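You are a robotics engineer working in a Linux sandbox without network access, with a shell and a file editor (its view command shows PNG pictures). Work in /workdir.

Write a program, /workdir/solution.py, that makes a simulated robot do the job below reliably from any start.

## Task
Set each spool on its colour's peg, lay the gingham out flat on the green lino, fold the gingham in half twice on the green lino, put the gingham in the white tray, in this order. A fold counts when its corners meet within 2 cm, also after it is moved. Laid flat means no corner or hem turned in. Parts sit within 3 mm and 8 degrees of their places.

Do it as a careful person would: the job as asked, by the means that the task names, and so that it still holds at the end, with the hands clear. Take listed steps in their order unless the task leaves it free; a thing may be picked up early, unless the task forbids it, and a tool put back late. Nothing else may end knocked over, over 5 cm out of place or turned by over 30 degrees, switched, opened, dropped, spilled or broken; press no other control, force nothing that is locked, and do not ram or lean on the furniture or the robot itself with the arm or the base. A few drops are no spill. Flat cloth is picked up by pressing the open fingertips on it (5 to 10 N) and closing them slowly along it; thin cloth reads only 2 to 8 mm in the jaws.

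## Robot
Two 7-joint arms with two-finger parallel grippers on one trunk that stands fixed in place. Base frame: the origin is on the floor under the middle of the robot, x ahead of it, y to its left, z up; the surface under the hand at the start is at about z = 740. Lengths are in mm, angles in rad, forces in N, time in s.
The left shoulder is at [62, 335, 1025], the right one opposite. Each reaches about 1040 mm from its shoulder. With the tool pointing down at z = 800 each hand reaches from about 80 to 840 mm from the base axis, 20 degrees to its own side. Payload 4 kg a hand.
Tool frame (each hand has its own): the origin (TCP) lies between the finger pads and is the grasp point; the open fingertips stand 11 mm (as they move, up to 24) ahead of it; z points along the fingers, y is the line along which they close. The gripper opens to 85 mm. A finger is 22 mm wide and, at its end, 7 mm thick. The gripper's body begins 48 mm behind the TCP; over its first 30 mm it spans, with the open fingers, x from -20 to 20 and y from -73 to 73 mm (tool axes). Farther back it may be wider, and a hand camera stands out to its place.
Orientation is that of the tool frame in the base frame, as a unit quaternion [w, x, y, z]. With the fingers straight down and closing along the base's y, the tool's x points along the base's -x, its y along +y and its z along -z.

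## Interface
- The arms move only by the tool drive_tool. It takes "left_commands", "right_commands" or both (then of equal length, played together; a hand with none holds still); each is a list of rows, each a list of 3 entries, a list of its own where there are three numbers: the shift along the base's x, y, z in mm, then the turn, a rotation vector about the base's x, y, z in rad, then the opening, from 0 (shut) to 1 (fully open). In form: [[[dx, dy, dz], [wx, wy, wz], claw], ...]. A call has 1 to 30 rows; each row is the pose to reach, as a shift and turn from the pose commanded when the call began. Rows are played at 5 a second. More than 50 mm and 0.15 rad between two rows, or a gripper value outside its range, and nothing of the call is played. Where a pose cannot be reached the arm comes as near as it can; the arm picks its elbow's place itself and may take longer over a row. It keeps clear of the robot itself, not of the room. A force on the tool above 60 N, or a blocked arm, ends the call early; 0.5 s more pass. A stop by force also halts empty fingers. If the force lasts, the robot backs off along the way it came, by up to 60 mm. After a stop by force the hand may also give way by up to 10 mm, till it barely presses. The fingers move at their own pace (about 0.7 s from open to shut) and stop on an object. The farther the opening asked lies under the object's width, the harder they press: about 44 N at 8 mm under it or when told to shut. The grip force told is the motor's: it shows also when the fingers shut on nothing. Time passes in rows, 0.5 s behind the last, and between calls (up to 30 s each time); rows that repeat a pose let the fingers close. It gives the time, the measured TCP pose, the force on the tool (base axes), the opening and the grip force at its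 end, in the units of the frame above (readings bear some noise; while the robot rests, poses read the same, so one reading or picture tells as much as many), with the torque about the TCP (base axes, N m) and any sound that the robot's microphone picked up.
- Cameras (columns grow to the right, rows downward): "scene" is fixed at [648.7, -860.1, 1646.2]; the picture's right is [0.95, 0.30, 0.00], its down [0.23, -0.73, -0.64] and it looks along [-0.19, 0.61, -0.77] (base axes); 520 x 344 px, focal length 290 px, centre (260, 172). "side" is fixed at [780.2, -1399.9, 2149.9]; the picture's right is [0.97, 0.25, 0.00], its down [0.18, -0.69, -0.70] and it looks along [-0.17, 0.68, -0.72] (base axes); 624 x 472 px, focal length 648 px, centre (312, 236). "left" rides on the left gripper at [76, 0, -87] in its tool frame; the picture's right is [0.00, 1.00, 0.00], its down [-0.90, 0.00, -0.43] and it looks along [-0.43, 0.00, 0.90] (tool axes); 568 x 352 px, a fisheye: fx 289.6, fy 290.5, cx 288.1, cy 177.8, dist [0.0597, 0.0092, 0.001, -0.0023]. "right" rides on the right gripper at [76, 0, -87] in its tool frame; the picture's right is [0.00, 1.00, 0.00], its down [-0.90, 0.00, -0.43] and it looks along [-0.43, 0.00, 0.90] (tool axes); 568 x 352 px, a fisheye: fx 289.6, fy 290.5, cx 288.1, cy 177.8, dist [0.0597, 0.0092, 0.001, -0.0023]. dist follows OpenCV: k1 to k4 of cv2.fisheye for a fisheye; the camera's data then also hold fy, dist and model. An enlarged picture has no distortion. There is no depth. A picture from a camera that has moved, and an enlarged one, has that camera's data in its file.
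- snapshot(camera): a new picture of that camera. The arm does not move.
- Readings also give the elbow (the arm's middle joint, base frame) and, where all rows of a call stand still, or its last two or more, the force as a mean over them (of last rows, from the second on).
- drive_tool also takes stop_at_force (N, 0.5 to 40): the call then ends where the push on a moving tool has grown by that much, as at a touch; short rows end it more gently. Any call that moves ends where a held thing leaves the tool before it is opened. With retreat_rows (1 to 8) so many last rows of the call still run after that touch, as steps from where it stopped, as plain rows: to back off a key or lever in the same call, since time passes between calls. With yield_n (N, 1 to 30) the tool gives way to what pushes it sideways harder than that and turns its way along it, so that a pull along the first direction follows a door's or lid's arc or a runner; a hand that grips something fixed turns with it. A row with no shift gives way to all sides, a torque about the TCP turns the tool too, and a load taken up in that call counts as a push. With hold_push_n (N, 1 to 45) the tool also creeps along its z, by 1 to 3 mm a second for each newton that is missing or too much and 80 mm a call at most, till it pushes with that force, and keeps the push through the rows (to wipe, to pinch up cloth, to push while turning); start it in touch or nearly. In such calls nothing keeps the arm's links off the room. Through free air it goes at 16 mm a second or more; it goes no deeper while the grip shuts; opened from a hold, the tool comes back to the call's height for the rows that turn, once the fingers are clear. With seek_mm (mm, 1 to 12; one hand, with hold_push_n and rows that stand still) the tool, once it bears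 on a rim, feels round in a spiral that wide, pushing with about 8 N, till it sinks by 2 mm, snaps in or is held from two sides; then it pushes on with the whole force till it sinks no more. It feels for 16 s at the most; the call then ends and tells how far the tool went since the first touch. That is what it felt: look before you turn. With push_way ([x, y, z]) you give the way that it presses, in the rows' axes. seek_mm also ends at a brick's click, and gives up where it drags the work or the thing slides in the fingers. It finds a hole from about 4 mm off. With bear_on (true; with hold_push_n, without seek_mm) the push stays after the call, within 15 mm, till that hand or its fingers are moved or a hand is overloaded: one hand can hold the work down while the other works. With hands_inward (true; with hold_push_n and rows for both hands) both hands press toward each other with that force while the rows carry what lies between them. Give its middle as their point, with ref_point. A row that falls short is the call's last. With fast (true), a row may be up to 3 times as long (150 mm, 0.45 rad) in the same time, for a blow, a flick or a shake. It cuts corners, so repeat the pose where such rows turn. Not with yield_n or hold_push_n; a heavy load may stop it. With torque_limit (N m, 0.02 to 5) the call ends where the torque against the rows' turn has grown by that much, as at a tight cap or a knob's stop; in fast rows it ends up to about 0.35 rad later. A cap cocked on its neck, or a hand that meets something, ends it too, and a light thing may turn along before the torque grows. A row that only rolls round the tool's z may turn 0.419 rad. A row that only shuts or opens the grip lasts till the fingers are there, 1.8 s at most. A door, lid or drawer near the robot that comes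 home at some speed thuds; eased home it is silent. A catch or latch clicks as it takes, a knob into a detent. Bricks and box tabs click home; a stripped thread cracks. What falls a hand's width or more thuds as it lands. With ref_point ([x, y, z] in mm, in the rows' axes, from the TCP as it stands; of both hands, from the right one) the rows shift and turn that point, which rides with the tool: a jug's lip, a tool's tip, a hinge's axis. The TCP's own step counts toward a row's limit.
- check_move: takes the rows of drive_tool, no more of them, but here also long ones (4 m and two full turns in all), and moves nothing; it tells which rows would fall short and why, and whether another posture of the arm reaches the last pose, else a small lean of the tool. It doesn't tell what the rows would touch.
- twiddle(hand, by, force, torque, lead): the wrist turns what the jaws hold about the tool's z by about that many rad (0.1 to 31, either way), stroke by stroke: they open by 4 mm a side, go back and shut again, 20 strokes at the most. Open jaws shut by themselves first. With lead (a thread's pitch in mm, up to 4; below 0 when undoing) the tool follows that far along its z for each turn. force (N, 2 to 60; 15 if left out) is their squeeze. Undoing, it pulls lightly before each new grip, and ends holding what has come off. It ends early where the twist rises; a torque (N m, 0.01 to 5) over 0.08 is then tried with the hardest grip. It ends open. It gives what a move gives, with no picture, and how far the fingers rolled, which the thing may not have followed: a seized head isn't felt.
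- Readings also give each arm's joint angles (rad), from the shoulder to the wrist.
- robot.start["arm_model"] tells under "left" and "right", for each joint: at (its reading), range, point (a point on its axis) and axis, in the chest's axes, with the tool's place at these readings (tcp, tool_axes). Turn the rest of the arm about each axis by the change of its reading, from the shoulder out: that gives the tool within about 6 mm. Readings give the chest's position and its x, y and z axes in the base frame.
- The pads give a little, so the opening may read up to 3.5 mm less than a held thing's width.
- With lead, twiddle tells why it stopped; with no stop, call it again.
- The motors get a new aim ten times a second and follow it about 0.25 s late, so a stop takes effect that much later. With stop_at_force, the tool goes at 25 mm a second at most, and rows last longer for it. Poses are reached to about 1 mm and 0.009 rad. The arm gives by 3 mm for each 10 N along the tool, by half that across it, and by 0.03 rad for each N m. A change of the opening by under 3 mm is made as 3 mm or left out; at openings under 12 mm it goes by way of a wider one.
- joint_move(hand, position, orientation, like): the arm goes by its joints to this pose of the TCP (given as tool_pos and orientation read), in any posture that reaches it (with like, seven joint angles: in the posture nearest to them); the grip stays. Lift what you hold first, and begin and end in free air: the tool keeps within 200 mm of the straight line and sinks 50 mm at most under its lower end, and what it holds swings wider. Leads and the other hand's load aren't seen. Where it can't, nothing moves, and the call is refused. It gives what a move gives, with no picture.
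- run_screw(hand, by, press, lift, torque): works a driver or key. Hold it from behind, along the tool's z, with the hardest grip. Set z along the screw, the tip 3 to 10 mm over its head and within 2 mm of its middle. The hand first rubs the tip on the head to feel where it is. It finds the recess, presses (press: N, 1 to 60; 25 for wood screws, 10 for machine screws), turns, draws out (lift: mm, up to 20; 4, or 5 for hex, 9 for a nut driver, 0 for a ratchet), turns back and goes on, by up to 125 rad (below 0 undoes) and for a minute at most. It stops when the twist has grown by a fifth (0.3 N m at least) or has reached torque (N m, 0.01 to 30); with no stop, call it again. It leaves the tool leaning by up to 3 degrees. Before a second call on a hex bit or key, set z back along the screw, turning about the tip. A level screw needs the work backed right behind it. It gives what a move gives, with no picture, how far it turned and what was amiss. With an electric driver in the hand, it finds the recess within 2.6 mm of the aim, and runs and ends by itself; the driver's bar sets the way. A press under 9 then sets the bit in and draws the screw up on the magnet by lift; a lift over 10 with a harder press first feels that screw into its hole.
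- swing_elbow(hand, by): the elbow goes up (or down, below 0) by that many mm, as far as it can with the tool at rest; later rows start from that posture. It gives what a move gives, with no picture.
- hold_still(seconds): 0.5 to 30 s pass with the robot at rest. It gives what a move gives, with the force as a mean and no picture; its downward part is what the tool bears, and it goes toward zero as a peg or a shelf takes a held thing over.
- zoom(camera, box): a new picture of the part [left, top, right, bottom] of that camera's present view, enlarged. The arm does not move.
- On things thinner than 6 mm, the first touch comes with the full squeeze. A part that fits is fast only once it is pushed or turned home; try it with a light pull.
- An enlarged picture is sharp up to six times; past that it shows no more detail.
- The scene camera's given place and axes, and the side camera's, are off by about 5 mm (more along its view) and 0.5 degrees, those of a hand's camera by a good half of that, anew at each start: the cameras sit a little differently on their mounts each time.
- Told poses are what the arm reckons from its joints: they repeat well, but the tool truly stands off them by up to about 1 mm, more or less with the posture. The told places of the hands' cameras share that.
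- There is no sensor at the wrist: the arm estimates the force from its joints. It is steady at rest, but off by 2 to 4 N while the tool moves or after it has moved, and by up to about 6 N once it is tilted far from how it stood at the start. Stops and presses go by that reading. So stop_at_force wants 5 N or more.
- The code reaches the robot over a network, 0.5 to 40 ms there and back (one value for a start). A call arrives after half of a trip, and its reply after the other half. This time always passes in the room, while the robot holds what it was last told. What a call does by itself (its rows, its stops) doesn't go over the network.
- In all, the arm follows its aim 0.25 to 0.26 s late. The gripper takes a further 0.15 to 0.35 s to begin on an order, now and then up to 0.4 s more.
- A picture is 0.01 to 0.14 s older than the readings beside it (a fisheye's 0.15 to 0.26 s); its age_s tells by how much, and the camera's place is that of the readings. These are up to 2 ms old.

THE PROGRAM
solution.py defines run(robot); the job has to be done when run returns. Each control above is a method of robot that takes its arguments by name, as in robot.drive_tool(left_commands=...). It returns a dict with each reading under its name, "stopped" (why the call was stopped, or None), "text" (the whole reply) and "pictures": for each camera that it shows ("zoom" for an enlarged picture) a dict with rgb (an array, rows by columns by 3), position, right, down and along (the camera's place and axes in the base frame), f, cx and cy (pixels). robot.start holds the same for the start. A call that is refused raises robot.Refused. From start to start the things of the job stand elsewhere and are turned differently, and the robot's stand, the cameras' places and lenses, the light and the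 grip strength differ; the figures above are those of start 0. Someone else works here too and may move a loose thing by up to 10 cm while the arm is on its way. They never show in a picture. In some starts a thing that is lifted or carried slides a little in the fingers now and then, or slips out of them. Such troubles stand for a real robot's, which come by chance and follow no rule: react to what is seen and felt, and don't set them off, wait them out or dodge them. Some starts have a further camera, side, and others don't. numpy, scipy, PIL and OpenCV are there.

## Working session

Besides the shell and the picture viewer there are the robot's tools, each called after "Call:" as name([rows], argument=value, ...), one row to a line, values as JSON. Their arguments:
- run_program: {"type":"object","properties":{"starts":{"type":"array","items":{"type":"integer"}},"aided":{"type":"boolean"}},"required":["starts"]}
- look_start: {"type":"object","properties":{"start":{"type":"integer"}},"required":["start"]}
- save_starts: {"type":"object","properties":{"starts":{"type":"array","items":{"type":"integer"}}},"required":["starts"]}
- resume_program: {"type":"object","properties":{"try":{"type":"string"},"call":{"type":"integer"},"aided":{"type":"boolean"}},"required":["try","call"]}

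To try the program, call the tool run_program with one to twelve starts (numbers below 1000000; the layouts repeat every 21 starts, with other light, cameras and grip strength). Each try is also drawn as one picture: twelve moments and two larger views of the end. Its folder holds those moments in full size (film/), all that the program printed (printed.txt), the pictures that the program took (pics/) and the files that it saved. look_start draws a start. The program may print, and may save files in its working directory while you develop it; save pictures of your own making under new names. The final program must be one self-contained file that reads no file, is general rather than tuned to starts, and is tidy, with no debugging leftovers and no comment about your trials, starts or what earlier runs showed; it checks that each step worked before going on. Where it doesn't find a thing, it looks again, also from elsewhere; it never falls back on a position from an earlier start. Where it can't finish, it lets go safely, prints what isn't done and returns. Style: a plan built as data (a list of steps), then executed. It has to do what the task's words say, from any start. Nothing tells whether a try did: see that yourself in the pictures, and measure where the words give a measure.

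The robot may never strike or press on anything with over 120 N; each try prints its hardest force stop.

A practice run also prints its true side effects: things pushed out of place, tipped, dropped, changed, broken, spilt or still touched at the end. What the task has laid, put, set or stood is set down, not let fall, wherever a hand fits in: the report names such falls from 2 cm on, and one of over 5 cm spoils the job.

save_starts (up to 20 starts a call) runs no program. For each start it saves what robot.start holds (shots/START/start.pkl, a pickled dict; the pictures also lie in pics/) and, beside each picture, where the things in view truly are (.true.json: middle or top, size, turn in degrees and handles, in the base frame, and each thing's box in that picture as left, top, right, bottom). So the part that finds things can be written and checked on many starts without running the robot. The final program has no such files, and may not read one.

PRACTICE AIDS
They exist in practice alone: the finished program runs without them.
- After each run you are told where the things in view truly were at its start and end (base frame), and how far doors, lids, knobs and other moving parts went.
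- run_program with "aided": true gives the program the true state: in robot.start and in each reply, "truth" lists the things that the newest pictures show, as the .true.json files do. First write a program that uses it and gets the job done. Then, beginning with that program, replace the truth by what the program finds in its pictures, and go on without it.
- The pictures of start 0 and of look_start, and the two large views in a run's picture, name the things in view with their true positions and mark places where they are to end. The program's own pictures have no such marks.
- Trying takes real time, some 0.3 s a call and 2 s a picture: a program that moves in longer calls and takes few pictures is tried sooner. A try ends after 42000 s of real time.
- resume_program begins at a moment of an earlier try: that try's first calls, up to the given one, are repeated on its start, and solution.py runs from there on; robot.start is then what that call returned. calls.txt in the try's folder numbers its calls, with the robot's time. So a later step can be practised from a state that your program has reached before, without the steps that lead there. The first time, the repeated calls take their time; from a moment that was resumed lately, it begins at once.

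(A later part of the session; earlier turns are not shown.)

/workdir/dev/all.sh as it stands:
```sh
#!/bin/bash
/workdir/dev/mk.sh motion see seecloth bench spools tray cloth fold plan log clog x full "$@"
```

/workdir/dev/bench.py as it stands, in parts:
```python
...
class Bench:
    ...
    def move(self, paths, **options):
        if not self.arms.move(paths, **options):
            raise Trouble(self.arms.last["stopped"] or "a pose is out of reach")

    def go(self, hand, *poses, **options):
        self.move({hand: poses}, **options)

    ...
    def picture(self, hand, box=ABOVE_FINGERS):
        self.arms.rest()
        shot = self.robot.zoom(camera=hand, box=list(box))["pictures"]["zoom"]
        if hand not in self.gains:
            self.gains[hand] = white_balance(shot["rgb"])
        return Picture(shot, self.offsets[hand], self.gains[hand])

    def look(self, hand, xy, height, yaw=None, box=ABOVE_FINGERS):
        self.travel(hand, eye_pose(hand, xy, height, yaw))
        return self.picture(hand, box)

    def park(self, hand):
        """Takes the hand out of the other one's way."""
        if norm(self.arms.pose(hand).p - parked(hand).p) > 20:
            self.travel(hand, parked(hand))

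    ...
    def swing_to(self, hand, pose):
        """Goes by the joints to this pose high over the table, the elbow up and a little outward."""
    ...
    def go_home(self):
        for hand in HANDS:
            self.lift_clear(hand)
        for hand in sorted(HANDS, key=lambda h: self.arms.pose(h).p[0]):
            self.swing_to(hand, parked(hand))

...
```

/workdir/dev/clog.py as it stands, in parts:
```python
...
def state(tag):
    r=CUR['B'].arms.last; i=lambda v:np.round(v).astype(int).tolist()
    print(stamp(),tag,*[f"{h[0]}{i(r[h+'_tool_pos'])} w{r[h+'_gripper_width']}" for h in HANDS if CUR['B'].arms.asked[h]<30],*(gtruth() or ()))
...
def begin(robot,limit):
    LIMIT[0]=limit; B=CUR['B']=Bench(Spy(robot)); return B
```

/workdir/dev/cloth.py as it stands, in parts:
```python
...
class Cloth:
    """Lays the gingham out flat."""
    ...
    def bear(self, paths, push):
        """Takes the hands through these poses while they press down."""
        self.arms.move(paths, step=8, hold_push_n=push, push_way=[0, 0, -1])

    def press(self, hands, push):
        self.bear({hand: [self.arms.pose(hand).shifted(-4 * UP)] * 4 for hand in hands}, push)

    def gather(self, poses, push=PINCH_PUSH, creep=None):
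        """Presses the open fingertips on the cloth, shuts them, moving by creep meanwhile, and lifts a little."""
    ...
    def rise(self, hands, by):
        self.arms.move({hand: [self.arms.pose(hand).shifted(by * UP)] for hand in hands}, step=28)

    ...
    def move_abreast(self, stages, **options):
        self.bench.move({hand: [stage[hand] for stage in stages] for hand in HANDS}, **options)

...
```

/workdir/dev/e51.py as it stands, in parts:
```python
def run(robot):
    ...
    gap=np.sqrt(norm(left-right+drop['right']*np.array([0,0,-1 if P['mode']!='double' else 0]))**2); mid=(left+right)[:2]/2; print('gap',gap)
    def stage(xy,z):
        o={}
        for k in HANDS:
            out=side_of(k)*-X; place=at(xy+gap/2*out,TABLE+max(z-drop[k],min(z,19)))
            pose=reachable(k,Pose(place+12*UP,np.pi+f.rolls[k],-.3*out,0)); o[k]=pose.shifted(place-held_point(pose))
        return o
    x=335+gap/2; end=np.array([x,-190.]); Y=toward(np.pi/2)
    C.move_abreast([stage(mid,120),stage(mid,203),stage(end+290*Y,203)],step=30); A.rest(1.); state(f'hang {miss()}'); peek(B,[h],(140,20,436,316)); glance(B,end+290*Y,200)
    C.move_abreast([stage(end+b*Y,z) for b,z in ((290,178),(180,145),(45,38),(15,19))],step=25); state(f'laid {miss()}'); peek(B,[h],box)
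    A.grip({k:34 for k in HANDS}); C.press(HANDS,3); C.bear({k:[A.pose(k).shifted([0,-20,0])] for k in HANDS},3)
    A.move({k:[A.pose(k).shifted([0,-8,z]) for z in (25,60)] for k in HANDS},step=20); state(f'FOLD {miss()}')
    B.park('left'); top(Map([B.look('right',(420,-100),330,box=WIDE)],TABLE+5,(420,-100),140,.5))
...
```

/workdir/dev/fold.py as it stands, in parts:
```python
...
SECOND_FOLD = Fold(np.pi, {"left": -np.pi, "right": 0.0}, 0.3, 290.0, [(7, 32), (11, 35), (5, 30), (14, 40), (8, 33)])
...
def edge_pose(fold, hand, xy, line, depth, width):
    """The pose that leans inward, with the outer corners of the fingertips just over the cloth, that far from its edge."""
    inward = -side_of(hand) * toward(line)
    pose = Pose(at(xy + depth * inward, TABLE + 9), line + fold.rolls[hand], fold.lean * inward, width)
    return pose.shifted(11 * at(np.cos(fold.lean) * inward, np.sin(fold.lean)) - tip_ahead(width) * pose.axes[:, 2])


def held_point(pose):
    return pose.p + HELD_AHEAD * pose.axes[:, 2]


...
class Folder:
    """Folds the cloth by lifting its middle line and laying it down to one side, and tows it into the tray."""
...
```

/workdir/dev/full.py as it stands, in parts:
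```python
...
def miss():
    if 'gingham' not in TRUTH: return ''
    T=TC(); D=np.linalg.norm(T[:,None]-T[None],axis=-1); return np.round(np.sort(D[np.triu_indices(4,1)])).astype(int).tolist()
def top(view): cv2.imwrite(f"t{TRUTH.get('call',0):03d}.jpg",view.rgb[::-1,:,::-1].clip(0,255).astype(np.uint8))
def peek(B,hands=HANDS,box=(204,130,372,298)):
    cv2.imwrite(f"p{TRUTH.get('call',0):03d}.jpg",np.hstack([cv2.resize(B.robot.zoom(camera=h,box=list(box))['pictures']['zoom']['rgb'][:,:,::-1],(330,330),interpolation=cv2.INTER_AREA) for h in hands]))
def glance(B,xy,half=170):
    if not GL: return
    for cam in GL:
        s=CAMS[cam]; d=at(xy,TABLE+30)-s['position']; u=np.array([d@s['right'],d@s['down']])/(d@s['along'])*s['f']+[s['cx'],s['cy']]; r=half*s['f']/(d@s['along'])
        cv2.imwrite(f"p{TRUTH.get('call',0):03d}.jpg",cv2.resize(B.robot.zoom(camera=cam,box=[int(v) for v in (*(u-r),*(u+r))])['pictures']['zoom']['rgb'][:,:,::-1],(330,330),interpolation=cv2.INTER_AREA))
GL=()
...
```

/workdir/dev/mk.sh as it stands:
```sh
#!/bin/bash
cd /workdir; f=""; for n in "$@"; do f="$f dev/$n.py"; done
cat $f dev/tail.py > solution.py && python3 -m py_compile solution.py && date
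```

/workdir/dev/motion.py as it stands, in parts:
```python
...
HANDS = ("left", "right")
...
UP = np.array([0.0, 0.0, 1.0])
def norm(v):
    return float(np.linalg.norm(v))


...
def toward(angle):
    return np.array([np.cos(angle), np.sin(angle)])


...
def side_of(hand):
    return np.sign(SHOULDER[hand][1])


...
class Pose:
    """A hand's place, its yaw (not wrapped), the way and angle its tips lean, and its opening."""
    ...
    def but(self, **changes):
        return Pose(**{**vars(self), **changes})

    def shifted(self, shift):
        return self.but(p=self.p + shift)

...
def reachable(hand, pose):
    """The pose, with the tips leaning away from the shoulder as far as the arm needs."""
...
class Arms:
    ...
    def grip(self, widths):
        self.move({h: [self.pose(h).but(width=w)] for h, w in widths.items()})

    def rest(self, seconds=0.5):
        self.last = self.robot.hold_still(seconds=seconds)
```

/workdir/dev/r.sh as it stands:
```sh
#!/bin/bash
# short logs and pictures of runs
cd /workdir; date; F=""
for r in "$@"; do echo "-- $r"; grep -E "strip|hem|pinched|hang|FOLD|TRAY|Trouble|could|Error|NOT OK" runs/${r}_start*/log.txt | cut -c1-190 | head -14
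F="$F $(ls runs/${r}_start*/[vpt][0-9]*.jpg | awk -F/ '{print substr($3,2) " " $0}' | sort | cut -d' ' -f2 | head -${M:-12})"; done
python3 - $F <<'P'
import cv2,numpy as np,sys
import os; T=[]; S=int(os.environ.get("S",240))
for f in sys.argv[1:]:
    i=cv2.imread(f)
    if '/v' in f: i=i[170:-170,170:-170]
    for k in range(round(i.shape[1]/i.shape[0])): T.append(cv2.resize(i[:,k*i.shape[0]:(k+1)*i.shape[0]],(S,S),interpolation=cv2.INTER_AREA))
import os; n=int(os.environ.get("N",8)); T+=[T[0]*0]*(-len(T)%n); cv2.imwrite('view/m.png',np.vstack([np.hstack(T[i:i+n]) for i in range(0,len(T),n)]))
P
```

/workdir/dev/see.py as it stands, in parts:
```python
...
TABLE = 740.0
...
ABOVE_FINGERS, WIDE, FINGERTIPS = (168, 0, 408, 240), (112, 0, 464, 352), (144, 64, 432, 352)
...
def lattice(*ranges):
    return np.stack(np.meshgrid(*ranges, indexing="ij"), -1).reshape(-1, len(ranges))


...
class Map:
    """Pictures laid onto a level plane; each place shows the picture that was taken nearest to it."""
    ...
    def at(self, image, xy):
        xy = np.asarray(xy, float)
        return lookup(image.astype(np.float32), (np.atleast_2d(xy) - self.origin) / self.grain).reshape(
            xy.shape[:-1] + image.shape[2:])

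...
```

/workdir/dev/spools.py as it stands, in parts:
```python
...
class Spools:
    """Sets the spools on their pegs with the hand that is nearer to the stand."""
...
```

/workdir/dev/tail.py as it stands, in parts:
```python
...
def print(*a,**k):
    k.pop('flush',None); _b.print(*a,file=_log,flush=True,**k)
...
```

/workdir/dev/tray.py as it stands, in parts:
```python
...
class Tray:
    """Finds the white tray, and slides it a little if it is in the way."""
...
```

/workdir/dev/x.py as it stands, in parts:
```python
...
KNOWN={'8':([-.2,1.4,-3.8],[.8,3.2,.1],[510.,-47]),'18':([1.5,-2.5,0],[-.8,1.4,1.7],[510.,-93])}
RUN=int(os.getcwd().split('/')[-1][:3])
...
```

Call:
resume_program(try="106_start8", call=164, aided=true)

```text
start 8: the program ran to its end; ended at 420 s after 31 calls; force stops 0; side effects: none; picture: runs/120_start8/film.png
truly, at the start (base frame, mm): red linen spool middle [493.0, 207.0, 769.0], turned -90.0 degrees; green linen spool middle [641.0, 231.0, 769.0], turned -14.0 degrees; blue linen spool middle [373.0, 207.0, 769.0], turned -90.0 degrees; yellow linen spool middle [433.0, 207.0, 769.0], turned -90.0 degrees; black linen spool middle [553.0, 207.0, 769.0], turned -90.0 degrees; gingham middle [778.0, 235.0, 759.0], its own corners [[781.0, 200.0, 742.0], [794.0, 108.0, 756.0], [798.0, 100.0, 763.0], [672.0, 289.0, 741.0]], 27% lying open; green lino top [590.0, -85.0, 740.0], turned -90.0 degrees; fabric tray top [476.0, -430.0, 744.0], turned -73.0 degrees; thread stand middle [493.0, 295.0, 772.0], turned -90.0 degrees; thread board middle [493.0, 255.0, 744.0], turned -90.0 degrees; white tray middle [476.0, -430.0, 755.0], turned -73.0 degrees; yellow painting t-shirt middle [766.0, -410.0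, 775.0], its own corners (two of the hem, then the upper outer ends) [[847.0, -415.0, 742.0], [771.0, -433.0, 741.0], [750.0, -312.0, 741.0], [827.0, -483.0, 743.0]], the middle of its top edge [674.0, -357.0, 742.0], 17% lying open
truly, at the end (base frame, mm): red linen spool middle [493.0, 207.0, 769.0], turned -90.0 degrees; green linen spool middle [672.0, 236.0, 754.0], turned -90.0 degrees; blue linen spool middle [373.0, 207.0, 769.0], turned -90.0 degrees; yellow linen spool middle [433.0, 207.0, 769.0], turned -90.0 degrees; black linen spool middle [553.0, 207.0, 769.0], turned -90.0 degrees; gingham middle [406.0, -160.0, 751.0], its own corners [[455.0, -53.0, 741.0], [463.0, -67.0, 743.0], [463.0, -83.0, 741.0], [454.0, -63.0, 750.0]], 21% lying open; green lino top [590.0, -85.0, 740.0], turned -90.0 degrees; fabric tray top [476.0, -430.0, 744.0], turned -73.0 degrees; thread stand middle [493.0, 295.0, 772.0], turned -90.0 degrees; white tray middle [476.0, -430.0, 755.0], turned -73.0 degrees; thread board middle [493.0, 255.0, 744.0], turned -90.0 degrees
```

```bash
cd /workdir; for r in 119 120; do cut -c1-260 runs/${r}_start8/log.txt | grep -v "^  File\|^    " | head -20; done; S=260 N=7 M=12 dev/r.sh 119 120 >/dev/null
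```

```text
{'mode': 'double', 'w1': 32, 'w2': 58, 'd': 9, 'dy': 0, 'push': 10, 'h': 110, 's': 110, 'deep': 30, 'lean': 0.5, 'drop': 10}
[9 t356] pinched l[330, -52, 790] w3.6 [[496, 126, 742], [496, -227, 741], [499, -229, 743], [497, 119, 749]] 0.48
[12 t365] seed l[330, -52, 790] w3.6 r[499, -53, 768] w3.2 [[507, 114, 742], [506, -216, 741], [509, -217, 742], [508, 106, 749]] 0.46
[20 t375] pinched l[330, -52, 789] w3.6 r[496, -52, 780] w4.8 [[518, 99, 742], [520, -198, 741], [522, -199, 742], [518, 89, 749]] 0.43
gap 158.7800366374462
[23 t380] hang [13, 20, 26, 30, 32, 42] l[332, 100, 955] w3.6 r[497, 99, 946] w4.8 [[508, 103, 755], [516, 92, 770], [519, 80, 774], [505, 120, 775]] 0.05
[26 t384] laid [7, 9, 14, 21, 21, 28] l[332, -175, 772] w3.6 r[498, -175, 771] w5.2 [[520, -11, 742], [526, -31, 743], [530, -37, 741], [523, -30, 751]] 0.25
[31 t389] FOLD [7, 9, 14, 21, 21, 28] [[509, -15, 742], [516, -35, 743], [521, -40, 741], [513, -34, 751]] 0.27
{'mode': 'cone', 'w1': 32, 'w2': 58, 'd': 9, 'dy': 0, 'push': 10, 'h': 110, 's': 110, 'deep': 30, 'lean': 0.5, 'drop': 25}
[9 t355] pinched l[331, -52, 789] w4.0 [[498, 127, 742], [497, -228, 741], [500, -230, 743], [499, 120, 748]] 0.48
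[15 t396] pinched l[370, -51, 862] w4.0 r[444, -53, 786] w3.2 [[467, 86, 741], [471, -188, 741], [473, -185, 743], [470, 75, 747]] 0.31
gap 82.03527850283606
[19 t401] hang [12, 24, 30, 39, 46, 51] l[331, 100, 955] w4.0 r[420, 100, 929] w3.2 [[456, 120, 754], [467, 93, 761], [462, 84, 767], [448, 133, 773]] 0.09
[22 t404] laid [12, 14, 16, 17, 23, 32] l[332, -175, 771] w4.0 r[419, -175, 772] w3.2 [[450, -34, 741], [459, -48, 743], [460, -64, 741], [450, -45, 750]] 0.17
[27 t411] FOLD [12, 13, 16, 16, 24, 31] [[455, -53, 741], [463, -67, 743], [463, -83, 741], [454, -63, 750]] 0.21
```

View /workdir/view/m.png

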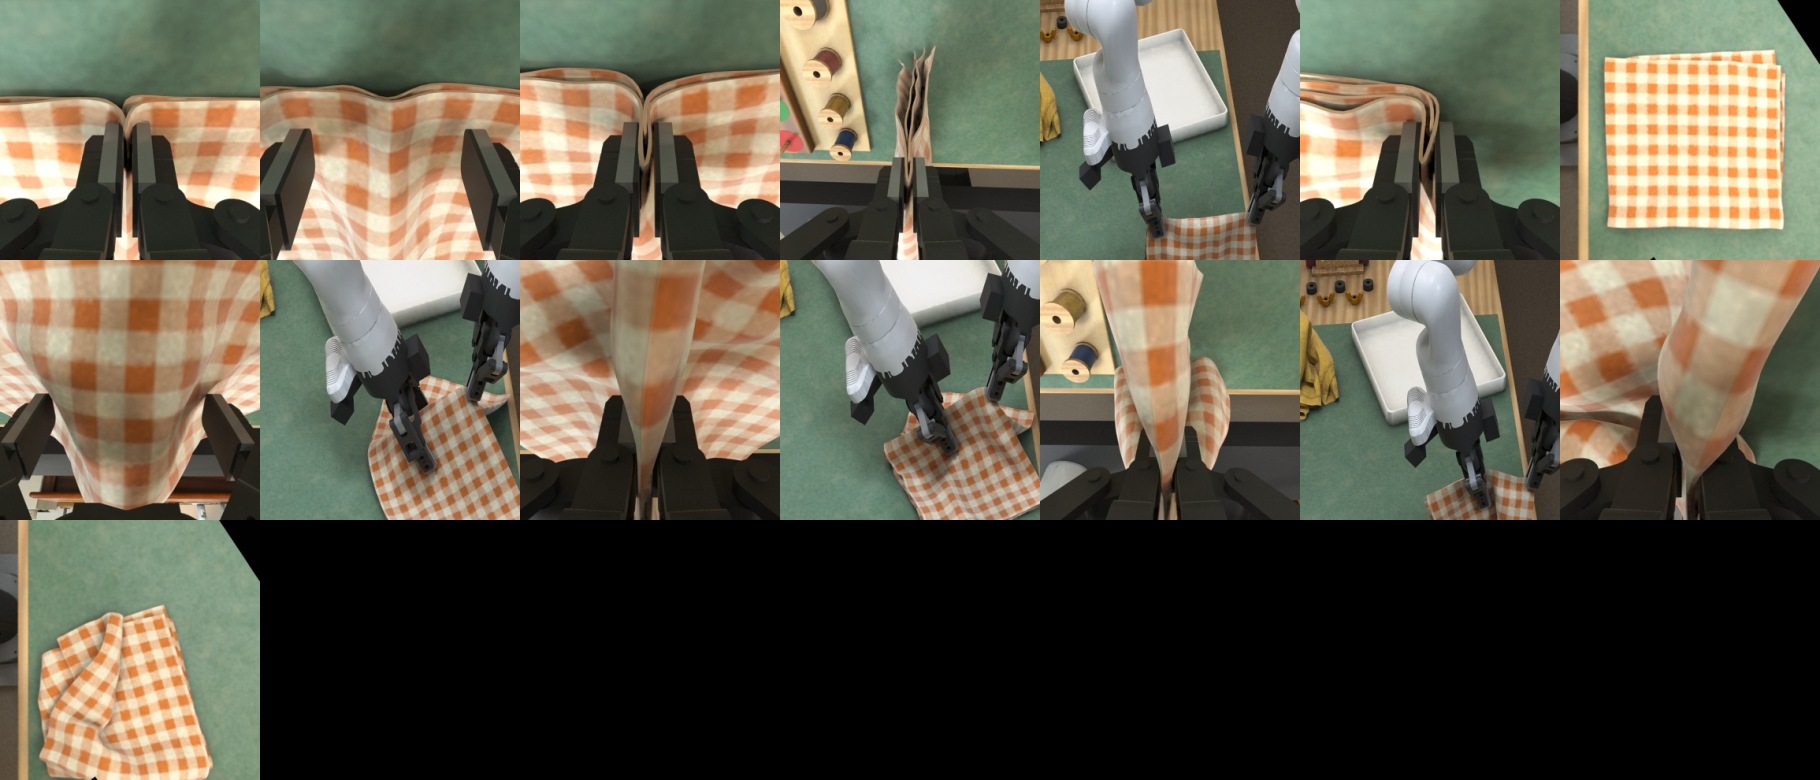

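```bash
cd /workdir; ls runs/119_start8/pics | grep png | tail -8; python3 - <<'E'
import cv2,glob,numpy as np
F=sorted(glob.glob('/workdir/runs/119_start8/pics/*zoom*.png'))
print([f.split('/')[-1] for f in F][-8:])
F=F[-7:]
I=[cv2.resize(cv2.imread(F[i])[150:430,144:424],(560,560),interpolation=cv2.INTER_CUBIC) for i in (0,2,5)]
cv2.imwrite('/workdir/view/m.png',np.hstack(I))
E
```

```text
217_zoom.png
221_zoom.png
225_zoom.png
228_zoom.png
229_zoom.png
232_zoom.png
240_zoom.png
['217_zoom.png', '221_zoom.png', '225_zoom.png', '228_zoom.png', '229_zoom.png', '232_zoom.png', '240_zoom.png']
```

View /workdir/view/m.png

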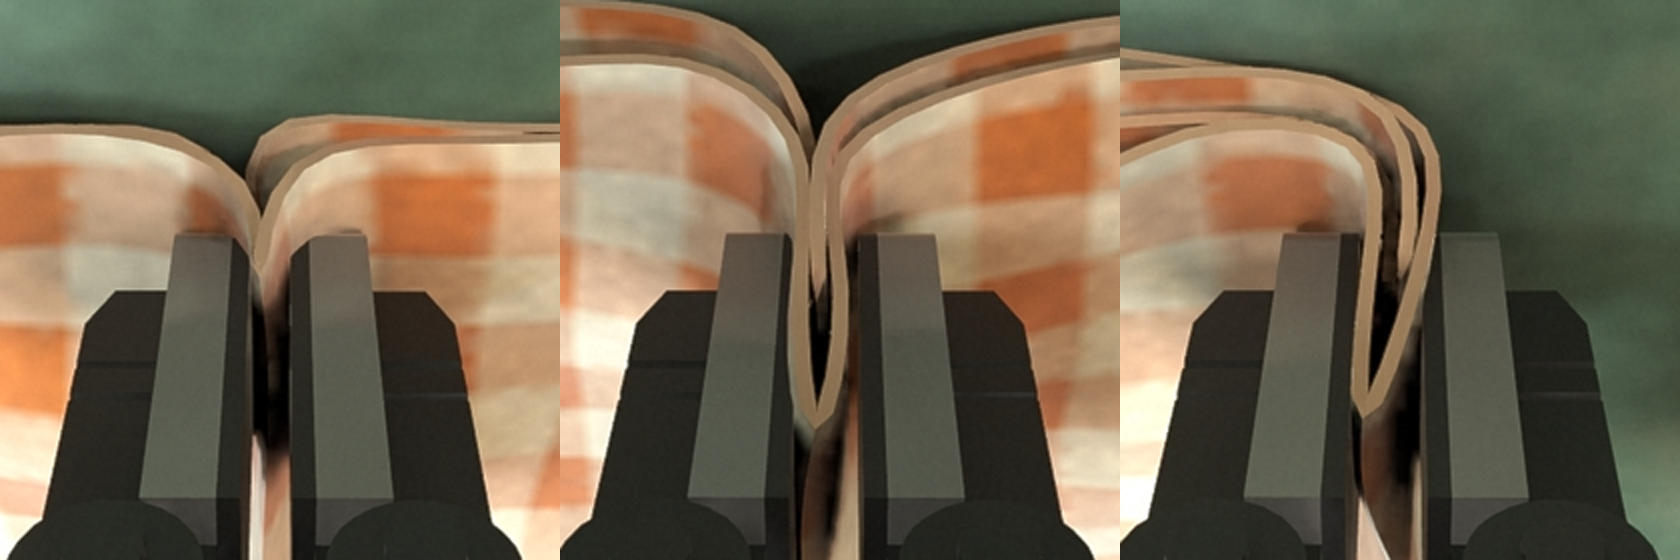

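```bash
cd /workdir
cat > dev/e52.py <<'E'
def run(robot):
    global GL; GL=('side',)
    B=begin(robot,3000); l,r,p=KNOWN[os.getcwd().split('start')[-1]]; B.offsets={'left':np.array(l),'right':np.array(r)}
    A=B.arms; A.rest(); S=Spools(B); T=Tray(B); C=Cloth(B,S,T); F=Folder(C,T); f=SECOND_FOLD; f0=f._replace(lean=0.)
    P=dict(s=85,w=44,push=6,pull=20,rise=22,lap=10,w2=44,dy=0,stop=0); P.update(VAR.get(RUN,{})); print(P)
    O,Q=np.array([320.,-52]),np.array([510.,-52.+P['dy']]); X=toward(0); Y=toward(np.pi/2); box=(184,100,392,308); h='right'
    B.go_home(); ends={'left':O,'right':Q}
    over={k:edge_pose(f,k,ends[k],np.pi,0,85).shifted(50*UP) for k in HANDS}
    for hand in reversed(HANDS): B.swing_to(hand, reachable(hand, over[hand].shifted(at(45 * side_of(hand) * -X, 130))))
    mid=edge_pose(f,'left',O,np.pi,P['s'],P['w']); C.gather({'left':mid},P['push'])
    A.go('left',A.pose('left').shifted([-P['pull'],0,P['rise']-28]),step=10); state('pulled')
    B.go(h,edge_pose(f0,h,Q,np.pi,-10,85).shifted(55*UP)); v=Map([B.picture(h,FINGERTIPS)],TABLE+2,Q,60,.5); top(v); glance(B,(O+Q)/2,150)
    xs=np.arange(-30,30,.5); w=v.at(v.warmth>.11,Q+lattice(xs,[-27,-24,24,27])).reshape(len(xs),-1).mean(1); hem=Q+xs[np.flatnonzero(w>.7).max()]*X; print('hem',hem)
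    if P['stop']: return
    pose=edge_pose(f0,h,hem,np.pi,P['lap']-22,P['w2']); B.go(h,pose.shifted(20*UP),pose); C.press([h],6); peek(B,[h],box)
    C.bear({h:[A.pose(h).but(width=0)]},6); C.rise([h],12); state('pinched'); peek(B,[h],box)
    A.go('left',mid.but(width=0).shifted([-P['lap'],0,14])); A.grip({'left':34}); C.rise(['left'],30); peek(B,[h],box)
    C.gather({'left':edge_pose(f,'left',O,np.pi,7,32)},10); peek(B,[h],box)
    left,right=(held_point(A.pose(k)) for k in HANDS); gap=norm(left-right)+2; mid=(left+right)[:2]/2; print('gap',gap)
    def stage(xy,z):
        o={}
        for k in HANDS:
            out=side_of(k)*-X; place=at(xy+gap/2*out,TABLE+z)
            pose=reachable(k,Pose(place+12*UP,np.pi+f.rolls[k],-.3*out*(k=='left'),0)); o[k]=pose.shifted(place-held_point(pose))
        return o
    x=335+gap/2; end=np.array([x,-190.])
    C.move_abreast([stage(mid,60),stage(mid,120),stage(mid,203),stage(end+290*Y,203)],step=30); A.rest(1.); state(f'hang {miss()}'); peek(B,[h],box)
    C.move_abreast([stage(end+b*Y,z) for b,z in ((290,178),(180,145),(45,38),(15,19))],step=25); state(f'laid {miss()}'); peek(B,[h],box)
    A.grip({k:34 for k in HANDS}); C.press(HANDS,3); C.bear({k:[A.pose(k).shifted([0,-20,0])] for k in HANDS},3)
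    A.move({k:[A.pose(k).shifted([0,-8,z]) for z in (25,60)] for k in HANDS},step=20); state(f'FOLD {miss()}')
    B.park('left'); top(Map([B.look('right',(420,-100),330,box=WIDE)],TABLE+5,(420,-100),140,.5))
VAR={}
E
dev/all.sh e52
```

```text
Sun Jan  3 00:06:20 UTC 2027
```

Call:
resume_program(try="106_start8", call=164, aided=true)

```text
start 8: the program ran to its end; ended at 401 s after 42 calls; force stops 0; side effects: none; picture: runs/121_start8/film.png
truly, at the start (base frame, mm): red linen spool middle [493.0, 207.0, 769.0], turned -90.0 degrees; green linen spool middle [641.0, 231.0, 769.0], turned -14.0 degrees; blue linen spool middle [373.0, 207.0, 769.0], turned -90.0 degrees; yellow linen spool middle [433.0, 207.0, 769.0], turned -90.0 degrees; black linen spool middle [553.0, 207.0, 769.0], turned -90.0 degrees; gingham middle [778.0, 235.0, 759.0], its own corners [[781.0, 200.0, 742.0], [794.0, 108.0, 756.0], [798.0, 100.0, 763.0], [672.0, 289.0, 741.0]], 27% lying open; green lino top [590.0, -85.0, 740.0], turned -90.0 degrees; fabric tray top [476.0, -430.0, 744.0], turned -73.0 degrees; thread stand middle [493.0, 295.0, 772.0], turned -90.0 degrees; thread board middle [493.0, 255.0, 744.0], turned -90.0 degrees; white tray middle [476.0, -430.0, 755.0], turned -73.0 degrees; yellow painting t-shirt middle [766.0, -410.0, 775.0], its own corners (two of the hem, then the upper outer ends) [[847.0, -415.0, 742.0], [771.0, -433.0, 741.0], [750.0, -312.0, 741.0], [827.0, -483.0, 743.0]], the middle of its top edge [674.0, -357.0, 742.0], 17% lying open
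truly, at the end (base frame, mm): red linen spool middle [493.0, 207.0, 769.0], turned -90.0 degrees; green linen spool middle [672.0, 236.0, 754.0], turned -90.0 degrees; blue linen spool middle [373.0, 207.0, 769.0], turned -90.0 degrees; yellow linen spool middle [433.0, 207.0, 769.0], turned -90.0 degrees; black linen spool middle [553.0, 207.0, 769.0], turned -90.0 degrees; gingham middle [413.0, -121.0, 746.0], its own corners [[499.0, -15.0, 741.0], [508.0, -48.0, 741.0], [491.0, -46.0, 741.0], [488.0, -25.0, 750.0]], 27% lying open; green lino top [590.0, -85.0, 740.0], turned -90.0 degrees; fabric tray top [476.0, -430.0, 744.0], turned -73.0 degrees; thread stand middle [493.0, 295.0, 772.0], turned -90.0 degrees; white tray middle [476.0, -430.0, 755.0], turned -73.0 degrees; thread board middle [493.0, 255.0, 744.0], turned -90.0 degrees
```

```bash
cd /workdir; for r in 121; do cut -c1-260 runs/${r}_start8/log.txt | grep -v "^  File\|^    " | head -20; done; S=330 N=5 M=12 dev/r.sh 121 >/dev/null
```

```text
{'s': 85, 'w': 44, 'push': 6, 'pull': 20, 'rise': 22, 'lap': 10, 'w2': 44, 'dy': 0, 'stop': 0}
[9 t352] pinched l[409, -52, 792] w2.0 [[496, 130, 741], [499, -217, 741], [502, -216, 742], [493, 90, 747]] 0.44
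[10 t353] pulled l[389, -52, 786] w2.0 [[496, 130, 741], [499, -217, 741], [505, -204, 743], [492, 80, 744]] 0.46
hem [505.5 -52. ]
[19 t365] pinched l[389, -52, 786] w2.0 r[506, -52, 775] w2.8 [[501, 123, 741], [516, -199, 741], [520, -185, 743], [495, 73, 748]] 0.45
[28 t378] pinched l[330, -53, 790] w3.2 r[506, -52, 776] w2.8 [[495, 125, 741], [505, -200, 741], [509, -189, 742], [491, 75, 747]] 0.44
gap 175.18688353294291
[31 t383] hang [29, 32, 35, 39, 47, 50] l[332, 100, 954] w3.2 r[510, 100, 954] w2.8 [[495, 104, 751], [510, 86, 782], [486, 75, 769], [476, 121, 771]] 0.09
[33 t387] laid [17, 17, 24, 32, 32, 33] l[331, -175, 770] w3.2 r[510, -175, 771] w2.8 [[498, 4, 741], [507, -28, 741], [490, -27, 741], [487, -5, 750]] 0.27
[38 t392] FOLD [17, 17, 23, 32, 32, 34] [[499, -15, 741], [508, -48, 741], [491, -46, 741], [488, -25, 750]] 0.27
```

```bash
cd /workdir && ls && wc -l dev/*.py | tail -80 && cat dev/all.sh && cat dev/fold.py
```

```text
__pycache__
dev
pics
runs
shots
solution.py
start0
summ.py
summ2.py
view
    10 dev/e21.py
    10 dev/e23.py
     6 dev/e24.py
    10 dev/e25.py
     7 dev/e26.py
     6 dev/e27.py
    12 dev/e28.py
    25 dev/e29.py
    24 dev/e3.py
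    26 dev/e30.py
    11 dev/e31.py
    31 dev/e32.py
    21 dev/e33.py
     8 dev/e34.py
    13 dev/e35.py
    31 dev/e36.py
    18 dev/e37.py
    33 dev/e38.py
    37 dev/e39.py
    25 dev/e4.py
    10 dev/e40.py
     9 dev/e41.py
     9 dev/e42.py
     7 dev/e43.py
    19 dev/e44.py
     6 dev/e45.py
    11 dev/e46.py
    33 dev/e47.py
    32 dev/e48.py
    26 dev/e49.py
    24 dev/e5.py
    17 dev/e50.py
    39 dev/e51.py
    32 dev/e52.py
    25 dev/e6.py
    26 dev/e7.py
    13 dev/e8.py
    16 dev/e9.py
    17 dev/ears.py
     4 dev/ed.py
    21 dev/fine.py
    17 dev/fk.py
   188 dev/fold.py
    83 dev/fold_v1.py
   171 dev/fold_v2.py
   194 dev/fold_v3.py
   183 dev/fold_v4.py
    19 dev/full.py
    24 dev/h.py
    12 dev/held.py
    14 dev/lay.py
    31 dev/log.py
    19 dev/mont.py
   185 dev/motion.py
     1 dev/noS.py
     6 dev/pj.py
    44 dev/plan.py
     6 dev/pp.py
    19 dev/rough.py
   307 dev/see.py
   122 dev/seecloth.py
    61 dev/seecloth_v1.py
    15 dev/seq.py
   267 dev/spools.py
    24 dev/sum.py
    18 dev/t1.py
     6 dev/t2.py
    20 dev/t3.py
    17 dev/t4.py
     8 dev/t5.py
     6 dev/t6.py
     9 dev/t7.py
    10 dev/tail.py
    68 dev/tray.py
    15 dev/varpics.py
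    20 dev/w.py
    21 dev/x.py
    37 dev/y.py
     9 dev/z.py
  5074 total
#!/bin/bash
/workdir/dev/mk.sh motion see seecloth bench spools tray cloth fold plan log clog x full "$@"


# ---------------------------------------------------------------- folding

Fold = collections.namedtuple("Fold", "line rolls lean drag pinches")
FIRST_FOLD = Fold(np.pi / 2, {"left": 0.0, "right": np.pi}, 0.0, 350.0, [(-1, 44)])
SECOND_FOLD = Fold(np.pi, {"left": -np.pi, "right": 0.0}, 0.3, 290.0, [(7, 32), (11, 35), (5, 30), (14, 40), (8, 33)])
FOLD_STROKE, HELD_AHEAD = 20.0, 12.0
TOW_WIDTH, TOW_DEPTH, TOW_TILT = 32.0, 4.0, 0.17
TRAILER, STEER = 152.0, 0.55


def edge_pose(fold, hand, xy, line, depth, width):
    """The pose that leans inward, with the outer corners of the fingertips just over the cloth, that far from its edge."""
    inward = -side_of(hand) * toward(line)
    pose = Pose(at(xy + depth * inward, TABLE + 9), line + fold.rolls[hand], fold.lean * inward, width)
    return pose.shifted(11 * at(np.cos(fold.lean) * inward, np.sin(fold.lean)) - tip_ahead(width) * pose.axes[:, 2])


def held_point(pose):
    return pose.p + HELD_AHEAD * pose.axes[:, 2]


def tow_path(hitch, facing, goal, way):
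    """The places and headings of a towed cloth's front that bring it to the goal, heading about that way."""
    path = []
    while (goal - hitch) @ way > 1 and len(path) < 60:
        axle = hitch - TRAILER * toward(facing)
        aim = goal + ((axle - goal) @ way + 170) * way
        steer = np.clip(3 * wrap(heading(aim - axle) - facing), -STEER, STEER)
        step = min(20.0, (goal - hitch) @ way)
        hitch, facing = hitch + step * toward(facing + steer), facing + step * np.sin(steer) / TRAILER
        path.append((hitch, facing, (goal - hitch) @ way))
    return path


class Folder:
    """Folds the cloth by lifting its middle line and laying it down to one side, and tows it into the tray."""

    def __init__(self, cloth, tray):
        self.cloth, self.tray, self.bench, self.arms = cloth, tray, cloth.bench, cloth.arms
        self.spine_way = self.depth = self.breadth = None

    def find_middles(self, fold):
        """Each hand's end of the stripe's edge that runs through the middle of the cloth, and the heading of that line."""
        cloth, bench = self.cloth, self.bench
        ends = dict(zip(HANDS, cloth.sheet.edge_middles(toward(fold.line))[::2]))
        span = ends["left"] - ends["right"]
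        line, way = fold.line + wrap(heading(span) - fold.line), across(unit(span))
        wave = 1j * np.sign(stripes(cloth.view, ends["right"], way, unit(span), norm(span) - 4).imag)
        over = {hand: edge_pose(fold, hand, ends[hand], line, 0, FULL_OPENING).shifted(50 * UP) for hand in HANDS}
        bench.park("left")
        for hand in reversed(HANDS):
            bench.swing_to(hand, reachable(hand, over[hand].shifted(at(45 * side_of(hand) * unit(span), 130))))
        bench.move({hand: [over[hand]] for hand in HANDS})
        for hand in HANDS:
            view = Map([bench.picture(hand, FINGERTIPS)], TABLE + 2, ends[hand], 60, 0.5)
            top(view)  # dev
            seen = stripes(view, ends[hand], way, -side_of(hand) * unit(span), 4 + CHECK)
            print("  middle off", round(np.angle(seen / wave) / (2 * np.pi) * CHECK, 1))  # dev
            ends[hand] = ends[hand] + np.angle(seen / wave) / (2 * np.pi) * CHECK * way
        return ends, line

    def lay_over(self, fold, line, end):
        """Lifts the cloth till both halves hang and lays it down, so that the fold comes to lie at the end."""
        arms, move, sheet = self.arms, self.cloth.move_abreast, self.cloth.sheet
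        left, right = (held_point(arms.pose(hand)) for hand in HANDS)
        middle, gap, way = (left + right)[:2] / 2, norm(left - right) + 2, across(toward(fold.line))
        self.spine_way, self.depth, self.breadth = way, sheet.extent(way).mean() / 2, sheet.extent(across(way)).mean()

        def stage(xy, height, angle=fold.line):
            poses = {}
            for hand in HANDS:
                outward = side_of(hand) * toward(angle)
                place = at(xy + gap / 2 * outward, TABLE + height)
                pose = reachable(hand, Pose(place + HELD_AHEAD * UP, angle + fold.rolls[hand], -fold.lean * outward, 0))
                poses[hand] = off_shoulder(hand, pose.shifted(place - held_point(pose)))
            return poses

        start = end - fold.drag * way
        move([stage(middle, height, line) for height in (110, self.depth + 25)], step=30)
        move([stage(middle + t * (start - middle), self.depth + 25, line + t * (fold.line - line)) for t in (0.25, 0.5, 0.75, 1)], step=35)
        arms.rest(1.0)
        state("hang"); glance(self.bench, start)  # dev
        self.cloth.check_hold(HANDS)
        move([stage(end - back * way, height) for back, height in
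              ((fold.drag, self.depth), (0.62 * fold.drag, self.depth - 33), (FOLD_STROKE + 25, 38), (FOLD_STROKE - 5, 19))], step=25)
        state(f"laid {miss()}")  # dev
        arms.grip({hand: 34 for hand in HANDS})
        self.cloth.press(HANDS, 3)
        self.cloth.bear({hand: [arms.pose(hand).shifted(at(FOLD_STROKE * way, 0))] for hand in HANDS}, 3)
        arms.move({hand: [arms.pose(hand).shifted(at(8 * way, rise)) for rise in (25, 60)] for hand in HANDS}, step=20)
        return end - self.depth / 2 * way

    def check_fold(self, outline):
        """Layers that do not lie on each other make the outline larger than half the cloth."""
        self.cloth.sheet = sheet = Sheet(outline)
        deeper, broader = sheet.extent(self.spine_way) - self.depth, sheet.extent(across(self.spine_way)) - self.breadth
        state(f"FOLD deeper {deeper} broader {broader} flaw {sheet.flaw:.1f} miss {miss()}")  # dev
        if abs(deeper).max() > 14 or abs(broader).max() > 18 or sheet.flaw > 15:
            raise Trouble("the corners do not meet")

    def tray_lane(self):
        """The x at which the twice folded cloth lies before the tray."""
        return np.clip(self.tray.middle[0] - 300 * self.tray.way[0], 410, 465)

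    def fold_once(self):
        """Lifts the cloth by the middles of its side hems and lays it down toward the robot."""
        cloth = self.cloth
        end = np.array([max(self.tray_lane() - SIDE / 4, cloth.near_end + 30), cloth.place[1]])
        fold = FIRST_FOLD._replace(drag=min(FIRST_FOLD.drag, cloth.far_end - end[0]))
        ends, line = self.find_middles(fold)
        cloth.pinch({hand: edge_pose(fold, hand, ends[hand], line, *fold.pinches[0]) for hand in HANDS})
        self.check_fold(cloth.inspect(self.lay_over(fold, line, end))[0])

    def holds_all_layers(self, hand):
        """Whether lino shows right under the lifted pleat, as it does not if a layer was left behind."""
        picture, pose = self.bench.picture(hand, FINGERTIPS), self.arms.pose(hand)
        inward = unit(pose.lean)
        places = held_point(pose)[:2] + lattice(np.arange(-4, 4.1), np.arange(-2, 2.1, 0.5)) @ np.array([across(inward), inward])
        red, green, _ = picture.sample(np.array([at(xy, TABLE + 3) for xy in places]))[0].reshape(9, -1, 3).mean(1).T
        print("  under", " ".join(f"{v:.2f}" for v in np.log((red + 3) / (green + 3))))  # dev
        return self.cloth.holds([hand]) and np.min((red + 3) / (green + 3)) < 1.05

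    def fold_twice(self):
        """Lifts the strip by the middles of its long edges, with a pinch so narrow that it takes both layers."""
        cloth, fold = self.cloth, SECOND_FOLD
        ends, line = self.find_middles(fold)
        for hand in HANDS:
            for depth, width in fold.pinches:
                pose = edge_pose(fold, hand, ends[hand], line, depth, width)
                caught = cloth.gather({hand: pose}, 10) and self.holds_all_layers(hand)
                peek(self.bench, [hand])  # dev
                if caught:
                    break
                cloth.put_back({hand: pose})
            else:
                raise Trouble("the fingers do not take both layers")
        end = np.array([max(self.tray_lane(), cloth.near_end + 30 + SIDE / 4), max(cloth.strip[0] + 65, -190)])
        self.check_fold(self.find_square(self.lay_over(fold, line, end)))

    def find_square(self, near):
        """The outline of the folded cloth that lies about there, on the lino or in the tray."""
        tray = self.tray
        self.bench.park("left")
        view = Map([self.bench.look("right", near, 400, box=WIDE)], TABLE + 6, near, 230)
        in_tray, at_tray = (view.box(tray.middle, tray.way, half, half) for half in (TRAY_INSIDE, TRAY_HALF + 22))
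        white = np.percentile(view.saturation[in_tray & view.seen], 25) if (in_tray & view.seen).any() else 0
        cloth = view.gingham((self.bench.table.at(self.cloth.wood, view.xy) > 0.5) & ~in_tray)
        cloth &= ~at_tray | (view.saturation > white + 0.11)
        outlines = view.outlines(view.grown(view.grown(view.grown(view.grown(cloth, -2), 10), -20), 12))
        top(view)  # dev
        if not outlines or area(outlines[0]) < 100 ** 2:
            raise Trouble("the folded gingham is not where it was")
        return view.outlines(view.filled(hull(view.xy[cloth & view.grown(view.filled(outlines[0]), 5)])))[0]

    def tow(self):
        """Takes the folded cloth by the middle of its second fold and draws it over the rim into the tray."""
        hand, arms, tray = "right", self.arms, self.tray
        front, rear = self.cloth.sheet.edge_middles(self.spine_way)[::2]
        facing, hitch = heading(front - rear), front - TOW_DEPTH * unit(front - rear)
        path = tow_path(hitch, facing, tray.middle + (self.depth / 2 - 10) * tray.way, tray.way)
        if not path:
            raise Trouble("the gingham lies askew on the tray")
        roll = min(np.pi / 2 * np.arange(-5, 6, 2), key=lambda r: max(abs(f + r - mid_yaw(hand, p)) for p, f, _ in path))
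        way = toward(facing)
        pose = over_table(hitch + 22 * TOW_TILT * way, facing + roll, TOW_WIDTH).but(lean=-TOW_TILT * way).shifted(8 * UP)
        if self.cloth.gather({hand: pose}, creep=at(-0.42 * TOW_WIDTH * way, 0)):
            peek(self.bench, [hand])  # dev
            arms.go(hand, *[Pose(at(p, TABLE + min(np.interp(left, [0, 25, 70], [34, 50, 74]), 54 + 3 * i)), f + roll, width=0)
                            for i, (p, f, left) in enumerate(path)])
        end = arms.pose(hand)
        self.spine_way = toward(end.yaw - roll)
        arms.grip({hand: 34})
        arms.go(hand, *[arms.pose(hand).shifted(at(8 * self.spine_way, rise)) for rise in (25, 70)], step=20)
        return end.p[:2] - self.depth / 2 * self.spine_way

    def put_away(self):
        near = self.cloth.sheet.middle
        for _ in range(5):
            self.tray.find()
            outline = self.find_square(near)
            self.check_fold(outline)
            state(f"TRAY over {self.tray.overhang(outline):.0f}")  # dev
            if self.tray.overhang(outline) < 0:
                return
            near = self.tow()
        raise Trouble("the gingham is not inside the tray")
```

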